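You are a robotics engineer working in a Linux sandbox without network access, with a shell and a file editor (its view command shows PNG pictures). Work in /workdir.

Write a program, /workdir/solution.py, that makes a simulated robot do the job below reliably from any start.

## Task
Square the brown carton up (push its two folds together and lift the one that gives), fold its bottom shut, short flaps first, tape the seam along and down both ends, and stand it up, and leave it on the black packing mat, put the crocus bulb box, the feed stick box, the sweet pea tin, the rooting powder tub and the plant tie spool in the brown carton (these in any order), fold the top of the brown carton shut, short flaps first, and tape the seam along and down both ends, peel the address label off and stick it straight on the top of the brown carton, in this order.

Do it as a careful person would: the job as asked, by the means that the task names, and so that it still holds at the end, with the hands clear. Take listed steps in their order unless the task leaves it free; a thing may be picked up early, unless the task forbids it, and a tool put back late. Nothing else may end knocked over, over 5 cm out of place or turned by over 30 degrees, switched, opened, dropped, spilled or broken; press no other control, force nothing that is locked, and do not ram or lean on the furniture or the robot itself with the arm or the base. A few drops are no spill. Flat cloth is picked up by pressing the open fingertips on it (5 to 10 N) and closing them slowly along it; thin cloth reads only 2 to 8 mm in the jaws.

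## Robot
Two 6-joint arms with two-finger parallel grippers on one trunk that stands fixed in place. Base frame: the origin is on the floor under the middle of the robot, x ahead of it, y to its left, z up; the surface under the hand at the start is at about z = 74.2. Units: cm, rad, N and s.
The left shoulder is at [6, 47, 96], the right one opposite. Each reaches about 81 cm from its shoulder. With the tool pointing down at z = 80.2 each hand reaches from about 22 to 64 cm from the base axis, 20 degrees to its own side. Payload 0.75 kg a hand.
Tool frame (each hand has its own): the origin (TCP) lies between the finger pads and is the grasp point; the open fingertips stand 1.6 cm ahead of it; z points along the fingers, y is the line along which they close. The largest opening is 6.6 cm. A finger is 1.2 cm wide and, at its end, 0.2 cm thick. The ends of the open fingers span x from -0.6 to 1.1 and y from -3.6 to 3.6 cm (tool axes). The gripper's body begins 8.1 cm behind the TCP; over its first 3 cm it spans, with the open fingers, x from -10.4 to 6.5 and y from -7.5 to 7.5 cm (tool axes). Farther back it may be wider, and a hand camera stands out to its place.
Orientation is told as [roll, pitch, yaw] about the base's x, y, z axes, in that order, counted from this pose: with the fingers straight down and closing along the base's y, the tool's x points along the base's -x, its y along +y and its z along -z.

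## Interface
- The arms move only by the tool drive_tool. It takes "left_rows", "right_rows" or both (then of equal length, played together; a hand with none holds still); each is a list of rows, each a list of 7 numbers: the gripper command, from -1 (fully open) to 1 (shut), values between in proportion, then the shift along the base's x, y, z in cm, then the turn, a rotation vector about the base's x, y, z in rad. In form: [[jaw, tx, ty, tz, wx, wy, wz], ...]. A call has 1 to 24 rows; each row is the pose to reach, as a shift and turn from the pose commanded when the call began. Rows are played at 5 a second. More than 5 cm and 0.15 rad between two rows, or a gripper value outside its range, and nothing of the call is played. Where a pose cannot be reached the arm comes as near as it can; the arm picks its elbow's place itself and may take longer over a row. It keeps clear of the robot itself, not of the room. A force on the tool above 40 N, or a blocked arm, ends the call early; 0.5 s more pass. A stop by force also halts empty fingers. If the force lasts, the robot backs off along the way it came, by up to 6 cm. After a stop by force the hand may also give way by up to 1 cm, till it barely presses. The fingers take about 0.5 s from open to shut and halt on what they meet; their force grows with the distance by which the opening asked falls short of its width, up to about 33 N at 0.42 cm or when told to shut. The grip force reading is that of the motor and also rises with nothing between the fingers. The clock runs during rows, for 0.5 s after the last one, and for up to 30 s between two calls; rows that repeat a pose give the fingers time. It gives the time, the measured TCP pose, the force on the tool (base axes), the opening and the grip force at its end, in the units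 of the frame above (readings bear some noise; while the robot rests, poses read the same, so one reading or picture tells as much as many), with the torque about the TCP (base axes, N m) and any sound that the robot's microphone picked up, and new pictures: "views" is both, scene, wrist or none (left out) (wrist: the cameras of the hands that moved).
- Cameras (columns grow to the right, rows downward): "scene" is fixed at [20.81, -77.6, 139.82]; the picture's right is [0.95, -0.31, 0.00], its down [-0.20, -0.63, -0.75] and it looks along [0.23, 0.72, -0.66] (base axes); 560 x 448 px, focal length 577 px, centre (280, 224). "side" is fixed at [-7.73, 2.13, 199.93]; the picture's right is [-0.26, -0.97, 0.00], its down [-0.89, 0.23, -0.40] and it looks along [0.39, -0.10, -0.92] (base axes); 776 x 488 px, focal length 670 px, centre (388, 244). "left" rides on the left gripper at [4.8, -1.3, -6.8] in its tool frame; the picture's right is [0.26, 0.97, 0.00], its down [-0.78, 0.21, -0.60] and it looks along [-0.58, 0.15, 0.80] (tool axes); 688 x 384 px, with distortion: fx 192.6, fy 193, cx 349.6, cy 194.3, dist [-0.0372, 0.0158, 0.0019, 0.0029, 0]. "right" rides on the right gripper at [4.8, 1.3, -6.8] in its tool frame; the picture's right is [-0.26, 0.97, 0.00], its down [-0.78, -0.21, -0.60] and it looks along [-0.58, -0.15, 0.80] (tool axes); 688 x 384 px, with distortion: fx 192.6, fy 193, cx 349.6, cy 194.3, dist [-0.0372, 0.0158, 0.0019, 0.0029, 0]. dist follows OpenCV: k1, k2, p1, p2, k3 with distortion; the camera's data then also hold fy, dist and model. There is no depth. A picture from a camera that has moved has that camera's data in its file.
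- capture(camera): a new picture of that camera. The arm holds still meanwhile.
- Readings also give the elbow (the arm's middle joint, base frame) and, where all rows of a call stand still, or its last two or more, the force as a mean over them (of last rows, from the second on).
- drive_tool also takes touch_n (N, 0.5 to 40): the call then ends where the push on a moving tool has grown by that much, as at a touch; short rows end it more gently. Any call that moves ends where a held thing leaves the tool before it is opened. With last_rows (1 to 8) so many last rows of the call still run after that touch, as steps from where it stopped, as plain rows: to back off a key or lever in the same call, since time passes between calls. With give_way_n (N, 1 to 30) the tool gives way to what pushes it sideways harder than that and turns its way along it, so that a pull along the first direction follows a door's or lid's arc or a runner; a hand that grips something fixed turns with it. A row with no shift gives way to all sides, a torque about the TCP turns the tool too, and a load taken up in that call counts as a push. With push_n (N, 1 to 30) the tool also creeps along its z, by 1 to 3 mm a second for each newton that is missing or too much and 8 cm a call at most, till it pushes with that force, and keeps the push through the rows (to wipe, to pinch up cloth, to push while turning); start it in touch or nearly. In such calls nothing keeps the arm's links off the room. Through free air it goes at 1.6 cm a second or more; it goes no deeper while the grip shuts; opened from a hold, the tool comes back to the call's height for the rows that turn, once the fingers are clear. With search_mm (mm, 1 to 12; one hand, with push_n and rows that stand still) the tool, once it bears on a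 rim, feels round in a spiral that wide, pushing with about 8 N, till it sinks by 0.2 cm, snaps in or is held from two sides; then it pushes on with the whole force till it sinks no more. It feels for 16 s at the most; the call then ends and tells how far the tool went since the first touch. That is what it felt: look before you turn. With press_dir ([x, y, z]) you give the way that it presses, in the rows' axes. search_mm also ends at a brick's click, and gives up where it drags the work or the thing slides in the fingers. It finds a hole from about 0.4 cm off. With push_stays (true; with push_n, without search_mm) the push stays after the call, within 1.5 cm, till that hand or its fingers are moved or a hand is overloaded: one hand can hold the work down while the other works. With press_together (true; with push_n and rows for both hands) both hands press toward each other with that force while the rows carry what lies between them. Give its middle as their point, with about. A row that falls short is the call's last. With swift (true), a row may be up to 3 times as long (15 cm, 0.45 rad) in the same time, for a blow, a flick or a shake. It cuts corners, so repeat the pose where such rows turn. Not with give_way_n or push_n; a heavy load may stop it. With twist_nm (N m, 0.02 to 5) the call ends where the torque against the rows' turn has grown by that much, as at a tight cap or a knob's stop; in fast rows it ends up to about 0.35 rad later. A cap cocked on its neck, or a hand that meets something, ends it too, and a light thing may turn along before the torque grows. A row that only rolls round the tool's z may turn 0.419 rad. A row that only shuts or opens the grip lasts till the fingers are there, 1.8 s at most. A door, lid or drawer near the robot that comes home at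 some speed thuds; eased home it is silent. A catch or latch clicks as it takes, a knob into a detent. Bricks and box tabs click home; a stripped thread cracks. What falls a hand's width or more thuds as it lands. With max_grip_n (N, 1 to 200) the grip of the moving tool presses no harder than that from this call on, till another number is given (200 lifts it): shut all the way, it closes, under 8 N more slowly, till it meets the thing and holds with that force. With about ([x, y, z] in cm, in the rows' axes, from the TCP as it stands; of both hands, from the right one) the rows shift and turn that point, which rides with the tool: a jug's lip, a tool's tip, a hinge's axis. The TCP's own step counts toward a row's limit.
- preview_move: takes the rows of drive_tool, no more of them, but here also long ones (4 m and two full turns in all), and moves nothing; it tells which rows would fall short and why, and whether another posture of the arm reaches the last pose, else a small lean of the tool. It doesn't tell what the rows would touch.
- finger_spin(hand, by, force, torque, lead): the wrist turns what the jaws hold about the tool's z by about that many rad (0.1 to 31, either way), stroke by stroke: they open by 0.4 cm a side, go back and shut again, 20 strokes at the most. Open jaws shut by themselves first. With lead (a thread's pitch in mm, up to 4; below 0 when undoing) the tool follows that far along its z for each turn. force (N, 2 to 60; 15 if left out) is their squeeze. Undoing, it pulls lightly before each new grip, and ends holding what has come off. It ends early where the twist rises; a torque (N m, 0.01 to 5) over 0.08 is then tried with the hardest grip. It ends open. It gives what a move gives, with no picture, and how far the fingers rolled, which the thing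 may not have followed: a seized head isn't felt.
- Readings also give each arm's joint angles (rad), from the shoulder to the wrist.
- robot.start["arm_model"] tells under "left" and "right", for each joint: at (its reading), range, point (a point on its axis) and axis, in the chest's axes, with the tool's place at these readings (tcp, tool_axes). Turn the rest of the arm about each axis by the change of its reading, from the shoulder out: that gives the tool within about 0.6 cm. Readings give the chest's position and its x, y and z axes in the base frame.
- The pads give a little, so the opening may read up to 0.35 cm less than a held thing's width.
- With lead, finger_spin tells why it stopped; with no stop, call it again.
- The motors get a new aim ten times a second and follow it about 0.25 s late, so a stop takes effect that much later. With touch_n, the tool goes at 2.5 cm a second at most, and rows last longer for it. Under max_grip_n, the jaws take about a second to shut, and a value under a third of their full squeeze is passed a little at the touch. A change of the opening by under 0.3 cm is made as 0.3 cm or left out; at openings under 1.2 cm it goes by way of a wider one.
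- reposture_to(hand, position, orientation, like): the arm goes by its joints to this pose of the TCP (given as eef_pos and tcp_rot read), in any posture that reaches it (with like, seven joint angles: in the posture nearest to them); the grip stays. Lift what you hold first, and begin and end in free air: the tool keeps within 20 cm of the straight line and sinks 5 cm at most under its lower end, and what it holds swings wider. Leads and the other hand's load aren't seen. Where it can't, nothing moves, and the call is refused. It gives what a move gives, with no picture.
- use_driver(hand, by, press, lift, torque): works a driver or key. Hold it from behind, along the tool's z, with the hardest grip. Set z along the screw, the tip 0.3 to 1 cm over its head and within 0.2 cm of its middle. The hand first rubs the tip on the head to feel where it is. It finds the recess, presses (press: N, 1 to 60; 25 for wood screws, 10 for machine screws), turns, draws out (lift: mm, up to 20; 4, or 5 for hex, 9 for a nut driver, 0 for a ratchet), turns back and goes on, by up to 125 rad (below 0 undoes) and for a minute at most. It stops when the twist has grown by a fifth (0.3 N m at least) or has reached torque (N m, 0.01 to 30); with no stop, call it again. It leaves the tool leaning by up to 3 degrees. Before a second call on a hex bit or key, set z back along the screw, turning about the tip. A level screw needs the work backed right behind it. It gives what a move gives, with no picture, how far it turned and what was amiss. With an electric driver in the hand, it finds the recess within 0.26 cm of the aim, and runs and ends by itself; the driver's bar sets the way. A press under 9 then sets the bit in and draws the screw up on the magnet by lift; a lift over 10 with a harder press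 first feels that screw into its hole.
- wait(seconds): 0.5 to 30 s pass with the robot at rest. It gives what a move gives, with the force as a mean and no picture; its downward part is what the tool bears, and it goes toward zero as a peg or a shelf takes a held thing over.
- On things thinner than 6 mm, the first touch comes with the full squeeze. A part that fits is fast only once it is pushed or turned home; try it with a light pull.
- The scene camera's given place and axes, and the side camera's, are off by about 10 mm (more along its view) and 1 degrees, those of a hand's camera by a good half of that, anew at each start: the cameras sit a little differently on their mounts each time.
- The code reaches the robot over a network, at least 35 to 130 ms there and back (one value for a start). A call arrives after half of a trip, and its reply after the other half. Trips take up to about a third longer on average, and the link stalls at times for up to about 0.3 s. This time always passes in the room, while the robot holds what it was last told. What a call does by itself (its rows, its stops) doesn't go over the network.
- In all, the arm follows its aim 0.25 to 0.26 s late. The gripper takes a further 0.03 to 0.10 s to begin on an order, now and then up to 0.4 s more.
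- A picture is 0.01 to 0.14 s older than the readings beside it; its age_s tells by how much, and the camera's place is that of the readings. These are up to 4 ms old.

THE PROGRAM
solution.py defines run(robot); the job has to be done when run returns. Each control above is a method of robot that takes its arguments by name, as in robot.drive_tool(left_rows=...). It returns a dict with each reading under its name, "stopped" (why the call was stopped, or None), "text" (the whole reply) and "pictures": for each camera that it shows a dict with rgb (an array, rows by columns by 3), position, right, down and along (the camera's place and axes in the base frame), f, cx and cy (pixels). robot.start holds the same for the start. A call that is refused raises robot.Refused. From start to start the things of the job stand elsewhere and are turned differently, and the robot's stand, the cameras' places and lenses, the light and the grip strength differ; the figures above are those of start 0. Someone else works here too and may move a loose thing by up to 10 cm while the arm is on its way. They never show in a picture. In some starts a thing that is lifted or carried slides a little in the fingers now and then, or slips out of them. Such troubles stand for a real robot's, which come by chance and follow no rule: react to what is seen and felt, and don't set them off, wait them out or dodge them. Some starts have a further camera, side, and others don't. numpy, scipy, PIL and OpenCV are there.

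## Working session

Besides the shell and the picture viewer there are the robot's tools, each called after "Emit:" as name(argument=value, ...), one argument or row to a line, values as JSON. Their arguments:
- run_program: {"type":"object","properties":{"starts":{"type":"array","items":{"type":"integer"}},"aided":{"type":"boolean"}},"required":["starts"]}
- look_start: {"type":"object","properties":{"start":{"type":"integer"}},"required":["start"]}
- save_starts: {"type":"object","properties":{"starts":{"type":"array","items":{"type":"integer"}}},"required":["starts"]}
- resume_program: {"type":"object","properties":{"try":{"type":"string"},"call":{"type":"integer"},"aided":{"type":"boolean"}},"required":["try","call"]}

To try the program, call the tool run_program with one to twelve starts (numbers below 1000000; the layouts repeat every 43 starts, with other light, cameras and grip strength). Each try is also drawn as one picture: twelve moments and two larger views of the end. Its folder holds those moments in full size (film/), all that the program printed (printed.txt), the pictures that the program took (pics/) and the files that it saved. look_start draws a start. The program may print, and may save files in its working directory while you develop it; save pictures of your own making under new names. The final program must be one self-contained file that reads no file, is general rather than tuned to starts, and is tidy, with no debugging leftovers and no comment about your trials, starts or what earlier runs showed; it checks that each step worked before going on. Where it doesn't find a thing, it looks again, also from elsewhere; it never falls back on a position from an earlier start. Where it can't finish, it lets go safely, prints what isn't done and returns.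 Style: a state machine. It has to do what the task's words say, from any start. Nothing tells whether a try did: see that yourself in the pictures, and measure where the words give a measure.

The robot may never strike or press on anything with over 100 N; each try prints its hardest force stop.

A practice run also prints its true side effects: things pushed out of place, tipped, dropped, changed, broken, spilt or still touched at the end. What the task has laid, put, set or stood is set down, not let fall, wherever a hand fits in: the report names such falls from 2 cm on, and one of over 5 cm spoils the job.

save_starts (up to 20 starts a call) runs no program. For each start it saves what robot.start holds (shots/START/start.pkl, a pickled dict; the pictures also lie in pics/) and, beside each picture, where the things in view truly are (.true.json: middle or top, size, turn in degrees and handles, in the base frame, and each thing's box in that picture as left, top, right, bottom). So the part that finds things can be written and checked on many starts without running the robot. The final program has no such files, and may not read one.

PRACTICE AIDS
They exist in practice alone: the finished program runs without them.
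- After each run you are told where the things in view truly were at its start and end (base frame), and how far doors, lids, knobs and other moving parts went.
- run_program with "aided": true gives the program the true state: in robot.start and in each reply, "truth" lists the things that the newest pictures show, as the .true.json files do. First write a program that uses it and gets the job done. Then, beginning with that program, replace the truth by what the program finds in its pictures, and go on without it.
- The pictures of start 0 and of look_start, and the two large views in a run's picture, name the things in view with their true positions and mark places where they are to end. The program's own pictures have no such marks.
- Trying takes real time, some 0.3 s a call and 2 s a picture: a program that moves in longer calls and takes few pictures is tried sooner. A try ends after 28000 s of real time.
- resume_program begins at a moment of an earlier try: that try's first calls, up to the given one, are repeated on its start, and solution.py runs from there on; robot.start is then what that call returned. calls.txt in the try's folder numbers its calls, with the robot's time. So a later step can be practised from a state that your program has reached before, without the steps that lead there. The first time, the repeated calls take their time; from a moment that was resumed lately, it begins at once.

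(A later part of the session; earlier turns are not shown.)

View /workdir/tmp/a.png

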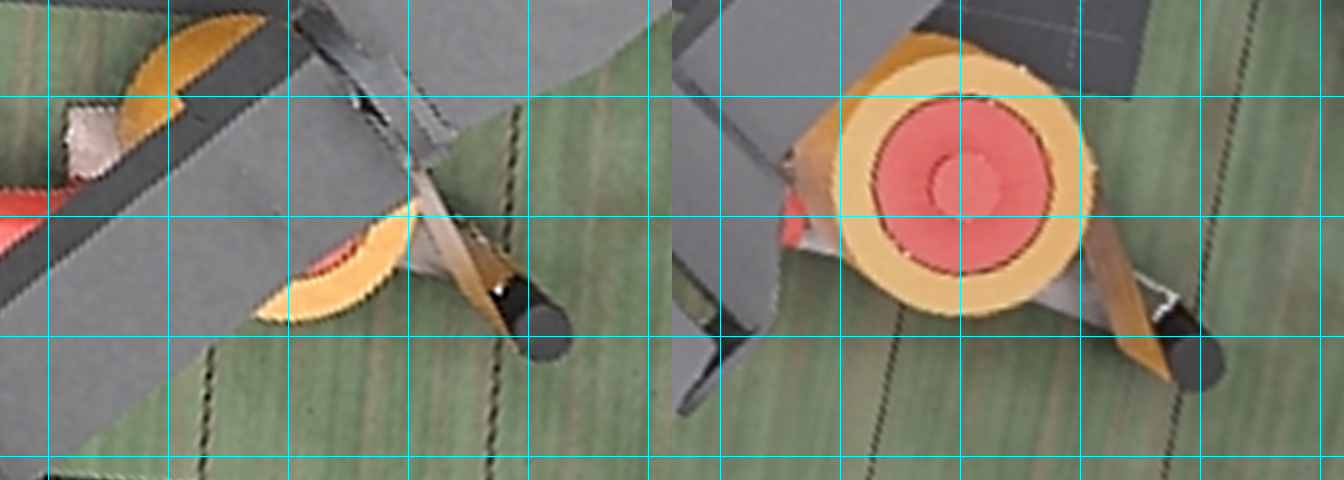

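```bash
cd /workdir && wc -l src/*.py && sed -n 1,470p src/70_job.py
```

```text
   169 src/10_geometry.py
   273 src/20_arms.py
   157 src/30_routes.py
   228 src/40_cameras.py
   172 src/50_vision.py
   199 src/60_things.py
   911 src/70_job.py
  2109 total
# ---------------------------------------------------------------------------- the job

SURVEY = [(34, 16, 100, 0, 0, 0), (25, 11, 106, -15, -20, 55), (24, 15, 94, -35, 15, 55), (33, 38, 98, -35, 25, 50),
          (30, 30, 104, 0, -15, 0), (32, 35, 108, 20, -25, -60), (34, 17, 93, 35, 20, -55), (28, 42, 102, 0, 0, -25)]
PITCHES = (0, -10, -20, 10, -30, 20, -40, -50)         # of a hand that takes a thing; below 0 toward its camera
ROLLS = (0, 10, -10, 18, -18)           # of that hand; a low box yields to it
TRIES = 6
FOLD_HOLDS = (19, 0.9), (23, 1.1), (19, 0.7)           # left hand's lean, right one's height: the folds give only if pushed between the layers
HOVER, NEAR, FLOOR_Z = 5.0, 18.0, 75.0
SPLAYED = -40.0                         # how the long top flaps rest while the carton is packed
SLOTS = {'feed stick box': (3.4, 0.2, 16), 'crocus bulb box': (-3.0, 0.55, -12), 'sweet pea tin': (3.7, 2.75, 10),
         'rooting powder tub': (-2.8, 4.2, -5), 'plant tie spool': (3.2, 4.8, 5)}     # across, above the floor, hand's roll
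CLOSING_YAW = -45.0                     # of the seam, for which both hands reach all flaps
ROLLER, GUN_MIDDLE = vec(18.6, 3.36, -0.9), vec(8.6, -0.6, -0.9)       # of the gun in the hand, in tool axes
LABEL_BALLS = np.array([[0, -1, 5, 4], [0, -3, 8, 4]])
GUN_BALLS = np.array([[*ROLLER, 3.2], [15, 1, -.9, 3.5], [8.1, -2.3, -.9, 6.2], [-4.9, 0, -.9, 2.5], [-9, 0, -.9, 2]])


def gun_tool(yaw, tilt):
    """Tool axes that stand the gun on its roller over a seam at that yaw, the handle tilted to lead the way."""
    return frame(azimuth(yaw + 90), azimuth(yaw) * sin(tilt) - Z * cos(tilt))


def label_tool(yaw, dip=22.0):
    """Tool axes with the fingers one above the other, pointing along that yaw and a little down."""
    return leaning(-azimuth(yaw), 90 - dip, azimuth(yaw + 90))


def astride(thing, place, turn, pitch, roll=0.0):
    """A goal for the fingers on both sides of a thing that stands at place (x, y, yaw, z)."""
    x, y, yaw, z = place
    tool = about(Z, yaw + turn) @ about(X, roll) @ about(Y, pitch) @ DOWN
    return Goal(vec(x, y, z + max(0.8, thing.size[2] - 2, 0.3 + FULL_WIDTH / 2 * abs(sin(roll)))), tool)


def survey_goal(arm, x, y, z, roll, pitch, yaw):
    """A pose of the left hand, or its mirror image for the right one."""
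    s = -SIGN[arm.side]
    return Goal(vec(x, s * (y + 3) - 3, z), about(Z, s * yaw) @ about(X, s * roll) @ about(Y, pitch) @ DOWN, point=ZERO)


def furniture(mat):
    """What stands fixed round a mat that has its middle there."""
    return dict(table=Solid((60, 0, TABLE_Z - 10), (200, 300, 20.2)), stand=STAND, pole=Solid((-8, 0, 120), (10, 10, 90)),
                planter=Solids(Solid(mat + vec(18.5, 48, 25 + up + 25), (width, width, 50), round=True)
                               for up, width in ((0, 19), (5, 21.5), (10, 24))),
                leaflet=Solid(mat + vec(36.5, 19, 10.5), (10, 43, 31), about(Y, 30)))


class Job:
    """The state machine. Each state is a method that returns the name of the next one."""

    def __init__(self, link):
        self.robot = Robot(link)
        self.eyes = Eyes(self.robot)
        self.left, self.right = self.robot.arms
        self.mat, self.gun, self.label, self.carton = packing_mat(), TapeGun(), address_label(), flat_carton()
        self.goods = goods()            # those that are still to be packed
        self.in_hand = None             # (arm, thing, the goal at which it was taken)
        self.attempt = 0

    # ------------------------------------------------------------------------ looking

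    def note(self, thing):
        self.robot.room[thing.name] = thing.solid()

    def viewpoint(self, arm, target, turn=0.0, distance=35.0):
        """A goal from which the hand's camera sees the target from that arm's side."""
        sight = -unit(azimuth(-SIGN[arm.side] * (105 + turn)) + Z)
        return Goal(target - distance * sight, frame(sight, -X) @ about(Y, 15), point=self.eyes.mounts[arm.side][0])

    def look_at(self, target, turn=0.0, arms=None):
        """Take pictures with all cameras, those of the hands from the first viewpoint that is free."""
        robot, goals = self.robot, {}
        for arm, more in product(arms or robot.arms, (0, 25, 50, -25, 70)):
            goal = self.viewpoint(arm, target, turn + more)
            if arm not in goals and robot.clearance(arm, goal) > 1:
                goals[arm] = goal
        check(goals, 'there is no place to look from')
        robot.travel(goals)
        return self.eyes.look(*self.eyes.mounts)

    def search(self, thing, views):
        """Look for a thing all over the bench."""
        x, y = self.mat.pose[:2]
        taken = [self.robot.room[name] for name in ('carton', 'tape gun', 'feeder') if name != thing.name]
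        return thing.find(views, (22, x + 24, y - 42, y + 60), taken)

    def see(self, thing, views):
        """Look for a thing where it was, then round there, then anywhere."""
        seen = thing.track(views) or thing.track(views, spread=3) or self.search(thing, views)
        self.note(thing)
        return seen

    def locate(self, thing, arms=None):
        """Look at a thing, again and from elsewhere till it is seen."""
        for turn in (0, 25, -20, 10):
            before = thing.centre
            views = self.look_at(at_height(before, max(82, thing.base + thing.size[2] - 4)), turn, arms)
            if self.see(thing, views) and norm(thing.centre - before) < 5:
                return
        raise Failed('the %s is not to be seen' % thing.name)

    def park(self, *arms):
        self.robot.travel({arm: survey_goal(arm, *SURVEY[-1]) for arm in arms})

    # ------------------------------------------------------------------------ states

    def survey(self):
        """Look round, work out the true geometry of arms and cameras, and find all things."""
        robot, views = self.robot, []
        robot.room = dict(bench=Solid((60, 0, TABLE_Z), (200, 300, 20)), hanging=Solid((60, 36, 124), (30, 46, 52)),
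                          back=Solid((80, 0, 85), (46, 90, 40)), pole=Solid((-8, 0, 120), (10, 10, 90)))
        for arm in robot.arms:
            robot.reposture(arm, arm.p + Z, DOWN, 1)
        for pose in SURVEY:
            robot.travel({arm: survey_goal(arm, *pose) for arm in robot.arms})
            views += self.eyes.look(*SIGN)
        views += self.eyes.look(*(name for name in self.eyes.mounts if name not in SIGN))
        if min(map(self.eyes.calibrate(views).get, SIGN)) < 200:
            raise Failed('the cameras do not agree')
        views = views[:4] + views[8:10] + views[12:14] + views[16:]
        if not (self.carton.find(views, (22, 62, -45, 20))
                and self.mat.track(views, (*self.carton.pose[:2], 0), 5, rounds=20)):
            raise Failed('the carton is not to be seen on its mat')
        x, y = self.mat.pose[:2]
        if not (self.gun.find(views, (22, 72, y - 42, y - 10)) and self.label.find(views, (x + 12, x + 34, y - 26, y - 4))):
            raise Failed('the tape gun or the label is not to be seen')
        robot.room = furniture(vec(x, y, TABLE_Z))
        robot.room['feeder'] = Solid(self.label.centre + self.label.axes @ vec(1.9, 0, 0), (15.6, 13, 8), self.label.axes)
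        self.note(self.carton)
        self.note(self.gun)
        for thing in self.goods:
            if not self.search(thing, views):
                raise Failed('the %s is not to be seen' % thing.name)
            self.note(thing)
        ahead = max(37.5, x - 3.5)
        self.spot = vec(ahead, max(np.clip(-10, y - 8, y + 8), ahead - 51.5), 0)        # on the mat, in reach of both hands
        self.stage = vec(max(27.5, x - 11.5), self.spot[1] + 23, TABLE_Z)
        return 'make_room'

    def at_fold(self, arm, pose, height=0.0, out=0.0, lean=14.0, along=0.0):
        """A goal for the edges of the left fingertips, or the right hand's outer pad, at a fold of the flat carton."""
        side = azimuth(pose[2] - 90 * SIGN[arm.side])
        place = vec(*pose[:2], MAT_Z + height) + (18.55 + out) * side
        if arm is self.left:
            return Goal(place, leaning(side, lean, -side), 5.3, TIP + 0.6 * X)
        return Goal(place + along * azimuth(pose[2]), leaning(side, 14, -azimuth(pose[2])), FULL_WIDTH, TIP - 3.3 * Y)

    def square_up(self):
        """Push the two folds of the flat carton together and lift the right one, which gives."""
        self.centre_flat_carton()
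        check(any(self.press_folds(*hold) for hold in FOLD_HOLDS), 'the fold did not give')
        self.bend_over()
        return 'stand_on_top'

    def centre_flat_carton(self):
        """Take the flat carton between its folds and slide it to the middle of the mat."""
        robot, left, right = self.robot, self.left, self.right
        self.locate(self.carton)
        start, (x, y, _) = self.carton.pose, self.mat.pose

        def room(pose, outs, *posture):
            return min(sum(min(robot.clearance(arm, self.at_fold(arm, pose, -0.5, out, *posture), ['table', 'carton']), 0.5)
                           for arm in robot.arms) for out in outs)

        lean, along = max(product(range(-1, 30, 3), (0, -2.4, 2.4)),
                          key=lambda posture: room(start, (0, 1.2), *posture) - abs(posture[0] - 8) / 100)
        end = max((vec(max(39, x - 2.5) + dx, y + dy, 0) for dx in (0, 2, -2) for dy in (0, -1, 1, -2, 2)),
                  key=lambda pose: room(pose, (0, 2), 19, along))

        def beside(arm, height, out=0.0, force=0.0, share=0.0):
            pose = start + (end - start) * share
            place, tool = self.at_fold(arm, pose, height, out, lean + (19 - lean) * share, along)[:2]
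            return place, tool, force * azimuth(pose[2] + 90 * SIGN[arm.side])

        robot.travel({arm: self.at_fold(arm, start, 3.5, 0.9, lean, along) for arm in robot.arms})
        for height in (1.4, 0.7):
            robot.move_both(lambda arm: [beside(arm, height, 0.9)], step=1.2)
        robot.feel(robot.arms, -Z, 2.4)
        heights = {left: left.at[2] - MAT_Z + 0.05, right: right.at[2] - MAT_Z + 0.55}
        robot.move_both(lambda arm: [beside(arm, heights[arm] + 0.6, 0.9), beside(arm, heights[arm], 0.5)])
        robot.settle(*robot.arms, within=0.1)
        robot.move_both(lambda arm: [beside(arm, heights[arm], 0, force) for force in (0, 4)], touching=True, step=0.4)
        dbg('touch %.2f' % norm(left.at - right.at))
        heights[left] -= 0.3
        robot.move_both(lambda arm: [beside(arm, heights[arm], 0, 4, share) for share in np.linspace(0, 1, 10)], touching=True)
        dbg('flat %.2f' % norm(left.at - right.at))
        check(norm(left.at - right.at) > 36.6, 'a finger slipped over a fold')
        self.carton.pose = end
        self.note(self.carton)

    def press_folds(self, lean, height):
        """Shove the carton against the resting right fingertip, raise that fold, and press till it gives."""
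        robot, left, right = self.robot, self.left, self.right
        robot.move_both(lambda arm: [(None, None, ZERO)], touching=True)
        robot.move(right, (right.wanted - 0.7 * Y,), touching=True)
        robot.feel([right], -Z, 2.4)
        robot.rise(right, height)
        dbg('risen')
        rests = {right: right.at, left: vec(left.wanted[0], right.at[1] + 37.1, left.at[2] - 0.35)}
        robot.move(left, (rests[left], leaning(Y, lean, -Y)), step=0.4, touching=True)
        dbg('shoved')

        def press(force, lift):
            robot.move_both(lambda arm: [(rests[arm] + (vec(0, lift ** 2 / 74, lift) if arm is right else ZERO), None,
                                          SIGN[arm.side] * force * (Y - lift / 37 * Z))], touching=True, step=0.6)
            dbg('f%d %.2f' % (force, norm(left.at - right.at)))
            return norm(left.at - right.at)

        flat = press(4, 0)
        check(flat > 36.4, 'a finger slipped over a fold')
        for force in range(7, 27, 3):
            given = flat - press(force, 5.3)
            check(given < 1.2 + force / 20, 'a finger slipped over a fold')
            if given > 0.3 + force / 100:
                return True
        press(6, 0)
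        return False

    def bend_over(self):
        """Lead the lifted fold on and well past upright, so that the tube springs back to square."""
        robot, left, right = self.robot, self.left, self.right
        first, lean = left.at + 0.2 * Z, np.degrees(np.arccos(-left.goal[1][2, 2]))
        pinned, x = first - Y * np.clip(first[1] + 9, 0, 9), right.wanted[0]

        def pin(angle):
            share = (cos(22) - cos(angle)) / (cos(22) - cos(70))
            return first + (pinned - first + 0.25 * Z) * share, leaning(Y, lean + (25 - lean) * share, -Y)

        def corner(angle, down=0.0):
            return vec(x, pin(min(angle, 70))[0][1] - 22 - 15 * cos(angle), MAT_Z + 0.35 + 15 * sin(angle) - down)

        robot.move_both(lambda arm: [(*pin(angle), -force * Y) if arm is left else (corner(angle), None, force * Y)
                                     for angle, force in zip(range(25, 71, 3), [6, 4, 3] + [1.5] * 13)], touching=True)
        dbg('70')
        robot.play({left: left.line(*[(pinned + (0.25 + share * 0.4) * Z, leaning(Y, 25 + 13 * share, -Y)) for share in np.linspace(0, 1, 8)]),
                    right: right.line(*[(corner(70 + 22 * share, 0.3 * share), leaning(-Y, 14 - 8 * share, -X), ZERO)
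                                        for share in np.linspace(0, 1, 9)[1:]], (corner(92, 1.3),), step=2)})
        dbg('92')
        robot.move(left, (pinned + 2 * Y + 3 * Z, None, ZERO), (pinned + 12 * (Y + Z),))
        robot.move(right, *[(corner(*step),) for step in ((100, 1.3), (110, 1.1), (120, 0.9), (132, 0.8))], step=1, touching=True)
        dbg('132')
        robot.wait(6)
        robot.move(right, *[(corner(*step),) for step in ((120, 0.2), (110, 0), (100, -0.3))],
                   (corner(90, -3) - Y,), (corner(90, -8) - 12 * Y,), step=2)
        tube = Tube(vec(*(pinned - 11.2 * Y)[:2], 0, 90))
        self.note(tube)
        self.locate(tube)
        check(abs(tube.pose[3] - 90) < 15, 'the carton does not stay square')
        self.carton = tube

    def stand_on_top(self):
        """Take the tube by a bottom flap and stand it on its top flaps."""
        robot, right, tube = self.robot, self.right, self.carton
        along, across = tube.axes.T[:2]
        grip, tool = tube.back_wall - 5.4 * along, frame(along, -across)
        robot.travel({self.left: survey_goal(self.left, *SURVEY[-1]),
                      right: Goal(grip - 10.5 * along + 2.2 * Z, tool, 6, ZERO)})
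        robot.move(right, (grip - 4 * along + 2 * Z,), (grip - 2 * along,), (grip,), step=2)
        robot.settle(right)
        robot.set_opening(right, 0, rows=2)
        dbg('gripped')
        self.carton = carton = Carton(UPTURNED_RIM, (*self.spot[:2], CLOSING_YAW, 90 - tube.pose[3], 0, 0, 0, 0))
        end = carton.at(-7.7 * sin(carton.pose[3]), -7.7, 0.35)
        robot.move(right, (grip + 7 * Z,), (at_height(grip, 102) + 2 * Y, about(across, 35) @ tool),
                   (at_height(end, 102), frame(-Z, -carton.e)), (end + 2 * Z,), step=2.5)
        robot.move(right, (end + 0.7 * Z,), step=1)
        robot.move(right, (end - 0.1 * Z,), step=0.5, touching=True)
        dbg('down')
        robot.set_opening(right, 3.3, rows=2)
        robot.shift(right, 11 * Z)
        self.note(carton)
        return 'fold_short_flaps'

    def slide_carton(self, end):
        """Take the carton between both hands and slide it to a pose (x, y, yaw)."""
        robot, carton = self.robot, self.carton
        start = carton.pose[:3]

        def on_wall(arm, share, force=0.0, out=0.0, up=0.0):
            x, y, yaw = start + (end - start) * [share ** 2, share ** 2, share * (2 - share)]
            along, side = azimuth(yaw), azimuth(yaw - 90 * SIGN[arm.side])
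            lean = np.interp(yaw, (CLOSING_YAW, 15), (34, 18))
            return (vec(x, y, carton.rim - 2.5 + up) + (8.4 + out) * side - 4 * along,
                    leaning(unit(side - along), lean, side) if arm is self.left else leaning(side, 26, side), -force * side)

        robot.travel({arm: Goal(*on_wall(arm, 0, 0, 3, 4)[:2], 0 if arm is self.left else FULL_WIDTH) for arm in robot.arms})
        steps = ([(0, 0, 2.5, 1), (0, 0, 0.7), (0, 2)] + [(share, 10) for share in np.linspace(0, 1, 14)]
                 + [(1, 2), (1, 0, 1), (1, 0, 3, 1), (1, 0, 5, 6)])
        robot.move_both(lambda arm: [on_wall(arm, *step) for step in steps], touching=True, step=9)
        carton.pose[:3] = end
        self.note(carton)
        self.locate(carton)
        check(norm((carton.pose[:3] - end) * [0.8, 1, 0.2]) < 3.5, 'the carton did not slide along')

    def straighten(self):
        """Look at the carton, and bring it back to its spot if it has been shoved away."""
        self.locate(self.carton)
        spot = vec(*self.spot[:2], CLOSING_YAW)
        if norm((self.carton.pose[:3] - spot) * [1, 1, 0.33]) > 3.2:
            self.slide_carton(spot)

    def fold_short_flaps(self):
        carton = self.carton
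        self.straighten()
        for which in (0, 1):
            if carton.flaps[which] < 90:
                self.fold_short_flap(which)
                carton.flaps[which] = 45
                self.locate(carton)
                check(carton.flaps_seen[which] > 40, 'a short flap still stands')
                carton.flaps[which] = 90
        return 'seal'

    def fold_short_flap(self, which):
        """Press on the flap's edge with the sloping back of a finger, then pinch it against its wall."""
        robot, right, carton = self.robot, self.right, self.carton
        way, angle = (1, -1)[which], carton.flaps[which]
        out, hinge = way * azimuth(carton.pose[2] - carton.pose[3]), carton.at(11.15 * way)
        upright = frame(-Z, np.cross(out, Z) * way)

        def tool(lean):
            return about(np.cross(out, Z), lean) @ upright

        def on_edge(angle, force=0.0, up=0.0):
            edge = hinge + FLAP * (Z * cos(angle) - out * sin(angle))
            return edge + 2.5 * (out * cos(24) - Z * sin(24)) + up * Z, tool(42), -force * (Z + 0.2 * out)

        robot.travel({right: Goal(*on_edge(angle - 5, 0, 3)[:2], FULL_WIDTH, TIP - 3.5 * Y * np.sign(upright[:, 1] @ out))})
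        robot.move(right, on_edge(angle, 0, 1))
        robot.move(right, on_edge(angle), on_edge(angle + 2, 3.5),
                   *[on_edge(step, np.interp(step, (20, 40), (7, 4.2))) for step in np.arange(angle + 12, 62, 8)],
                   *[(hinge - 5.4 * out + up * Z, tool(lean), -4.9 * Z) for up, lean in ((1.5, 29), (0.7, 10), (0.1, 0))],
                   (hinge - 4.2 * out - 3 * Z, about(np.cross(Z, upright[:, 0]), 10) @ upright), step=1, touching=True)
        robot.set_opening(right, 1.7)
        dbg('pinched')
        robot.wait(5)
        robot.set_opening(right, 5.5)
        robot.shift(right, 12 * Z)

    def seal(self):
        """Fold the long flaps down, hold them, and tape the seam."""
        carton = self.carton
        if self.attempt:
            carton.flaps[2:] = 20
            self.straighten()
            carton.flaps[2:] = np.clip(carton.flaps_seen[2:] - 15, SPLAYED, 20)
        self.fold_long_flaps()
        carton.flaps[2] = 70
        self.locate(carton, [self.right])
        check(carton.flaps_seen[2] > 62, 'a long flap has sprung up')
        carton.flaps[2] = 90
        self.note(carton)
        self.take_gun()
        self.tape_seam()
        return 'put_gun_away'

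    def put_gun_away(self):
        if self.in_hand:
            self.robot.move(self.left, (None, None, ZERO), (self.left.wanted + 6 * self.carton.n + 5 * Z,))
            self.put_gun_back()
        return 'turn_over' if self.carton.rim == UPTURNED_RIM else 'slide_over'

    def fold_long_flaps(self):
        """Push the flaps down in turn, the other hand steadying the carton; then the left one holds both."""
        robot, left, right, carton = self.robot, self.left, self.right, self.carton
        e, n = carton.e, carton.n
        tools = {left: leaning(0.64 * n - 0.77 * e, 50, -0.77 * n - 0.64 * e) @ about(Z, -20), right: leaning(-n, 24, -n)}
        first = {left: carton.flaps[2], right: carton.flaps[3]}

        def on_flap(arm, angle, force=0.0, up=0.0, back=0.0, lever=None):
            out, late = -SIGN[arm.side] * n, np.clip((angle - 40) / 45, 0, 1)
            face, lever = out * cos(angle) + Z * sin(angle), lever or (5.8 if arm is right else 5.2)
            place = (carton.at(late * (1.2 if arm is right else -2.2), 0, 0.35 + up) + (7.7 + back) * out
                     + (lever + (4.5 - lever) * late) * (Z * cos(angle) - out * sin(angle)) + 0.5 * face)
            return place, tools[arm], -force * (out * cos(angle - 20 + 20 * late) + Z * sin(angle - 20 + 20 * late))

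        def pushing(arm):
            return [(angle, np.interp(angle, (first[arm], max(first[arm], 0) + 15, 60, 90), (2, 6, 7, 12)))
                    for angle in np.linspace(first[arm], 90, 16)]

        def steadying(force=0.0, back=0.0):
            return on_flap(left, first[left], 0, 0, back, 2)[:2] + (-force * n,)

        robot.travel({arm: Goal(*on_flap(arm, first[arm] - 10, 0, 3, 3)[:2], opening)
                      for arm, opening in ((right, FULL_WIDTH), (left, 0))})
        robot.move_both(lambda arm: [steadying(0, 2) if arm is left else on_flap(right, first[right], 0, 0, 2)])
        robot.move_both(lambda arm: [steadying(force * np.interp(angle, (30, 85), (0.7, 0.15))) if arm is left else
                                     on_flap(right, angle, force) for angle, force in [(first[right], 0)] + pushing(right)],
                        touching=True)
        dbg('right down')
        carton.pose[:2] += n[:2] * np.clip((left.at - left.wanted) @ n, -2.5, 2.5)
        robot.move(left, steadying(0, 1), on_flap(left, first[left], 0, 0, 1),
                   *[on_flap(left, *step) for step in pushing(left)], touching=True)
        dbg('down')
        robot.play({right: right.line((right.wanted + 2.5 * e,), step=1.5),
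                    left: left.line(*[on_flap(left, *step) for step in ((88, 8), (86, 4), (80, 0), (70, 0, 0.5),
                                                                        (60, 0, 1, 1), (50, 0, 2, 2))])}, free=[left])
        robot.move(left, (carton.at(-5, 2, 7), leaning(-e, 48, -Z)), opening=FULL_WIDTH)
        robot.move(left, (carton.at(-5, 1, 3), None, -2 * Z), (carton.at(-5, 0, 0.55), None, -16 * Z), step=1, touching=True)
        robot.move(right, (None, None, ZERO), (right.wanted + 5 * Z - 3 * n,))
        dbg('held')
        carton.flaps[:] = 90
        self.note(carton)

    def turn_over(self):
        """Take the carton by two opposite corners, roll it over in the air and stand it on its taped bottom."""
        robot, carton = self.robot, self.carton
        self.locate(carton)
        start, end = carton.at(0, 0, -6.7), at_height(self.spot, MAT_Z + 7)
        top = vec(min(start[0], end[0], 38) - 1, (start[1] + end[1]) / 2, 94.5)
        over = about(carton.e - carton.n, 180) @ carton.axes
        landed = about(Z, CLOSING_YAW - carton.pose[2]) @ over

        def at_corner(arm, middle, axes, pitch, force=10.0, out=0.0):
            e, n, up = axes.T
            corner, inward = SIGN[arm.side] * (HALF_LENGTH * e - HALF_WIDTH * n), SIGN[arm.side] * unit(n - e)
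            return (middle + corner + inward * (3.3 - out - 0.6 * abs(sin(pitch))),
                    frame(inward * cos(pitch) - up * sin(pitch), up), -force * unit(corner))

        def hold(steps, **options):
            robot.move_both(lambda arm: [at_corner(arm, *step) for step in steps], touching=True, step=9, **options)

        robot.travel({arm: Goal(*at_corner(arm, start, carton.axes, 30, 0, 6)[:2]) for arm in robot.arms})
        robot.settle(*robot.arms)
        hold([(start, carton.axes, 30, 0, out) for out in (4, 2, 1.2, 0.6, 0.2)]
             + [(start, carton.axes, 30, force) for force in (2, 5, 8, 10, 10)])
        span = norm(self.left.at - self.right.at)
        dbg('held %.2f' % span)
        hold([(start + (top - start) * [t * t, t * t, t], carton.axes, 30 - 20 * t) for t in np.linspace(0, 1, 9)]
             + [(top, about(carton.e - carton.n, angle) @ carton.axes, 10 * cos(angle)) for angle in range(5, 181, 5)])
        dbg('rolled %.2f' % norm(self.left.at - self.right.at))
        hold([(end + (top - end) * [t * t, t * t, t], between((end, landed), (top, over), t)[1], 28 * t - 38)
              for t in np.linspace(1, 0.04, 13)] + [(end - down * Z, landed, -38) for down in (0, 0.4, 0.8, 0.8)])
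        dbg('landed %.2f' % norm(self.left.at - self.right.at))
        hold([(end + up * Z, landed, -38, force, out)
              for force, out, up in ((5, 0, -0.4), (0, 0, 0), (0, 1, 0), (0, 3, 0), (0, 5, 1), (0, 7, 4), (0, 8, 8), (0, 8, 12))])
        self.carton = Carton(UPRIGHT_RIM, (*end[:2], CLOSING_YAW + 90, 0, 0, 0, 0, 0))
        self.note(self.carton)
        return 'open_top'

    def open_top(self):
        """Bend the long top flaps outward, to make way for the hand."""
        robot, carton = self.robot, self.carton
        self.locate(carton)

        def in_flap(arm, angle, force=0.0, up=0.0):
            out = -SIGN[arm.side] * carton.n
            face = out * cos(angle) - Z * sin(angle)
            return (carton.at(0, 0, up) + 7.5 * out + 5.5 * (out * sin(angle) + Z * cos(angle)) - 0.6 * face,
                    leaning(out, 40, out), force * face)

        robot.travel({arm: Goal(*in_flap(arm, -25, 0, 6)[:2], 0) for arm in robot.arms})
        robot.settle(*robot.arms)
        robot.move_both(lambda arm: [in_flap(arm, -25), in_flap(arm, -10, 1)]
                        + [in_flap(arm, angle, 2) for angle in np.linspace(0, 75, 9)], touching=True, step=1.5)
        dbg('splayed')
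        robot.wait(2)
        robot.move_both(lambda arm: [in_flap(arm, 55, 0, 1), in_flap(arm, 20, 0, 3), in_flap(arm, 20, 0, 9)], step=2)
        carton.flaps[2:] = SPLAYED
        self.note(carton)
        self.locate(carton)
        check(carton.flaps_seen[2:].mean() < -15, 'the long top flaps are still in the way')
        return 'swing_round'

    def swing_round(self):
        """Take the carton by an end wall and turn it on the mat to where it is packed and shut."""
        robot, right, carton = self.robot, self.right, self.carton
        start, end = carton.pose[:3], vec(*self.spot[:2], CLOSING_YAW + 180)
```

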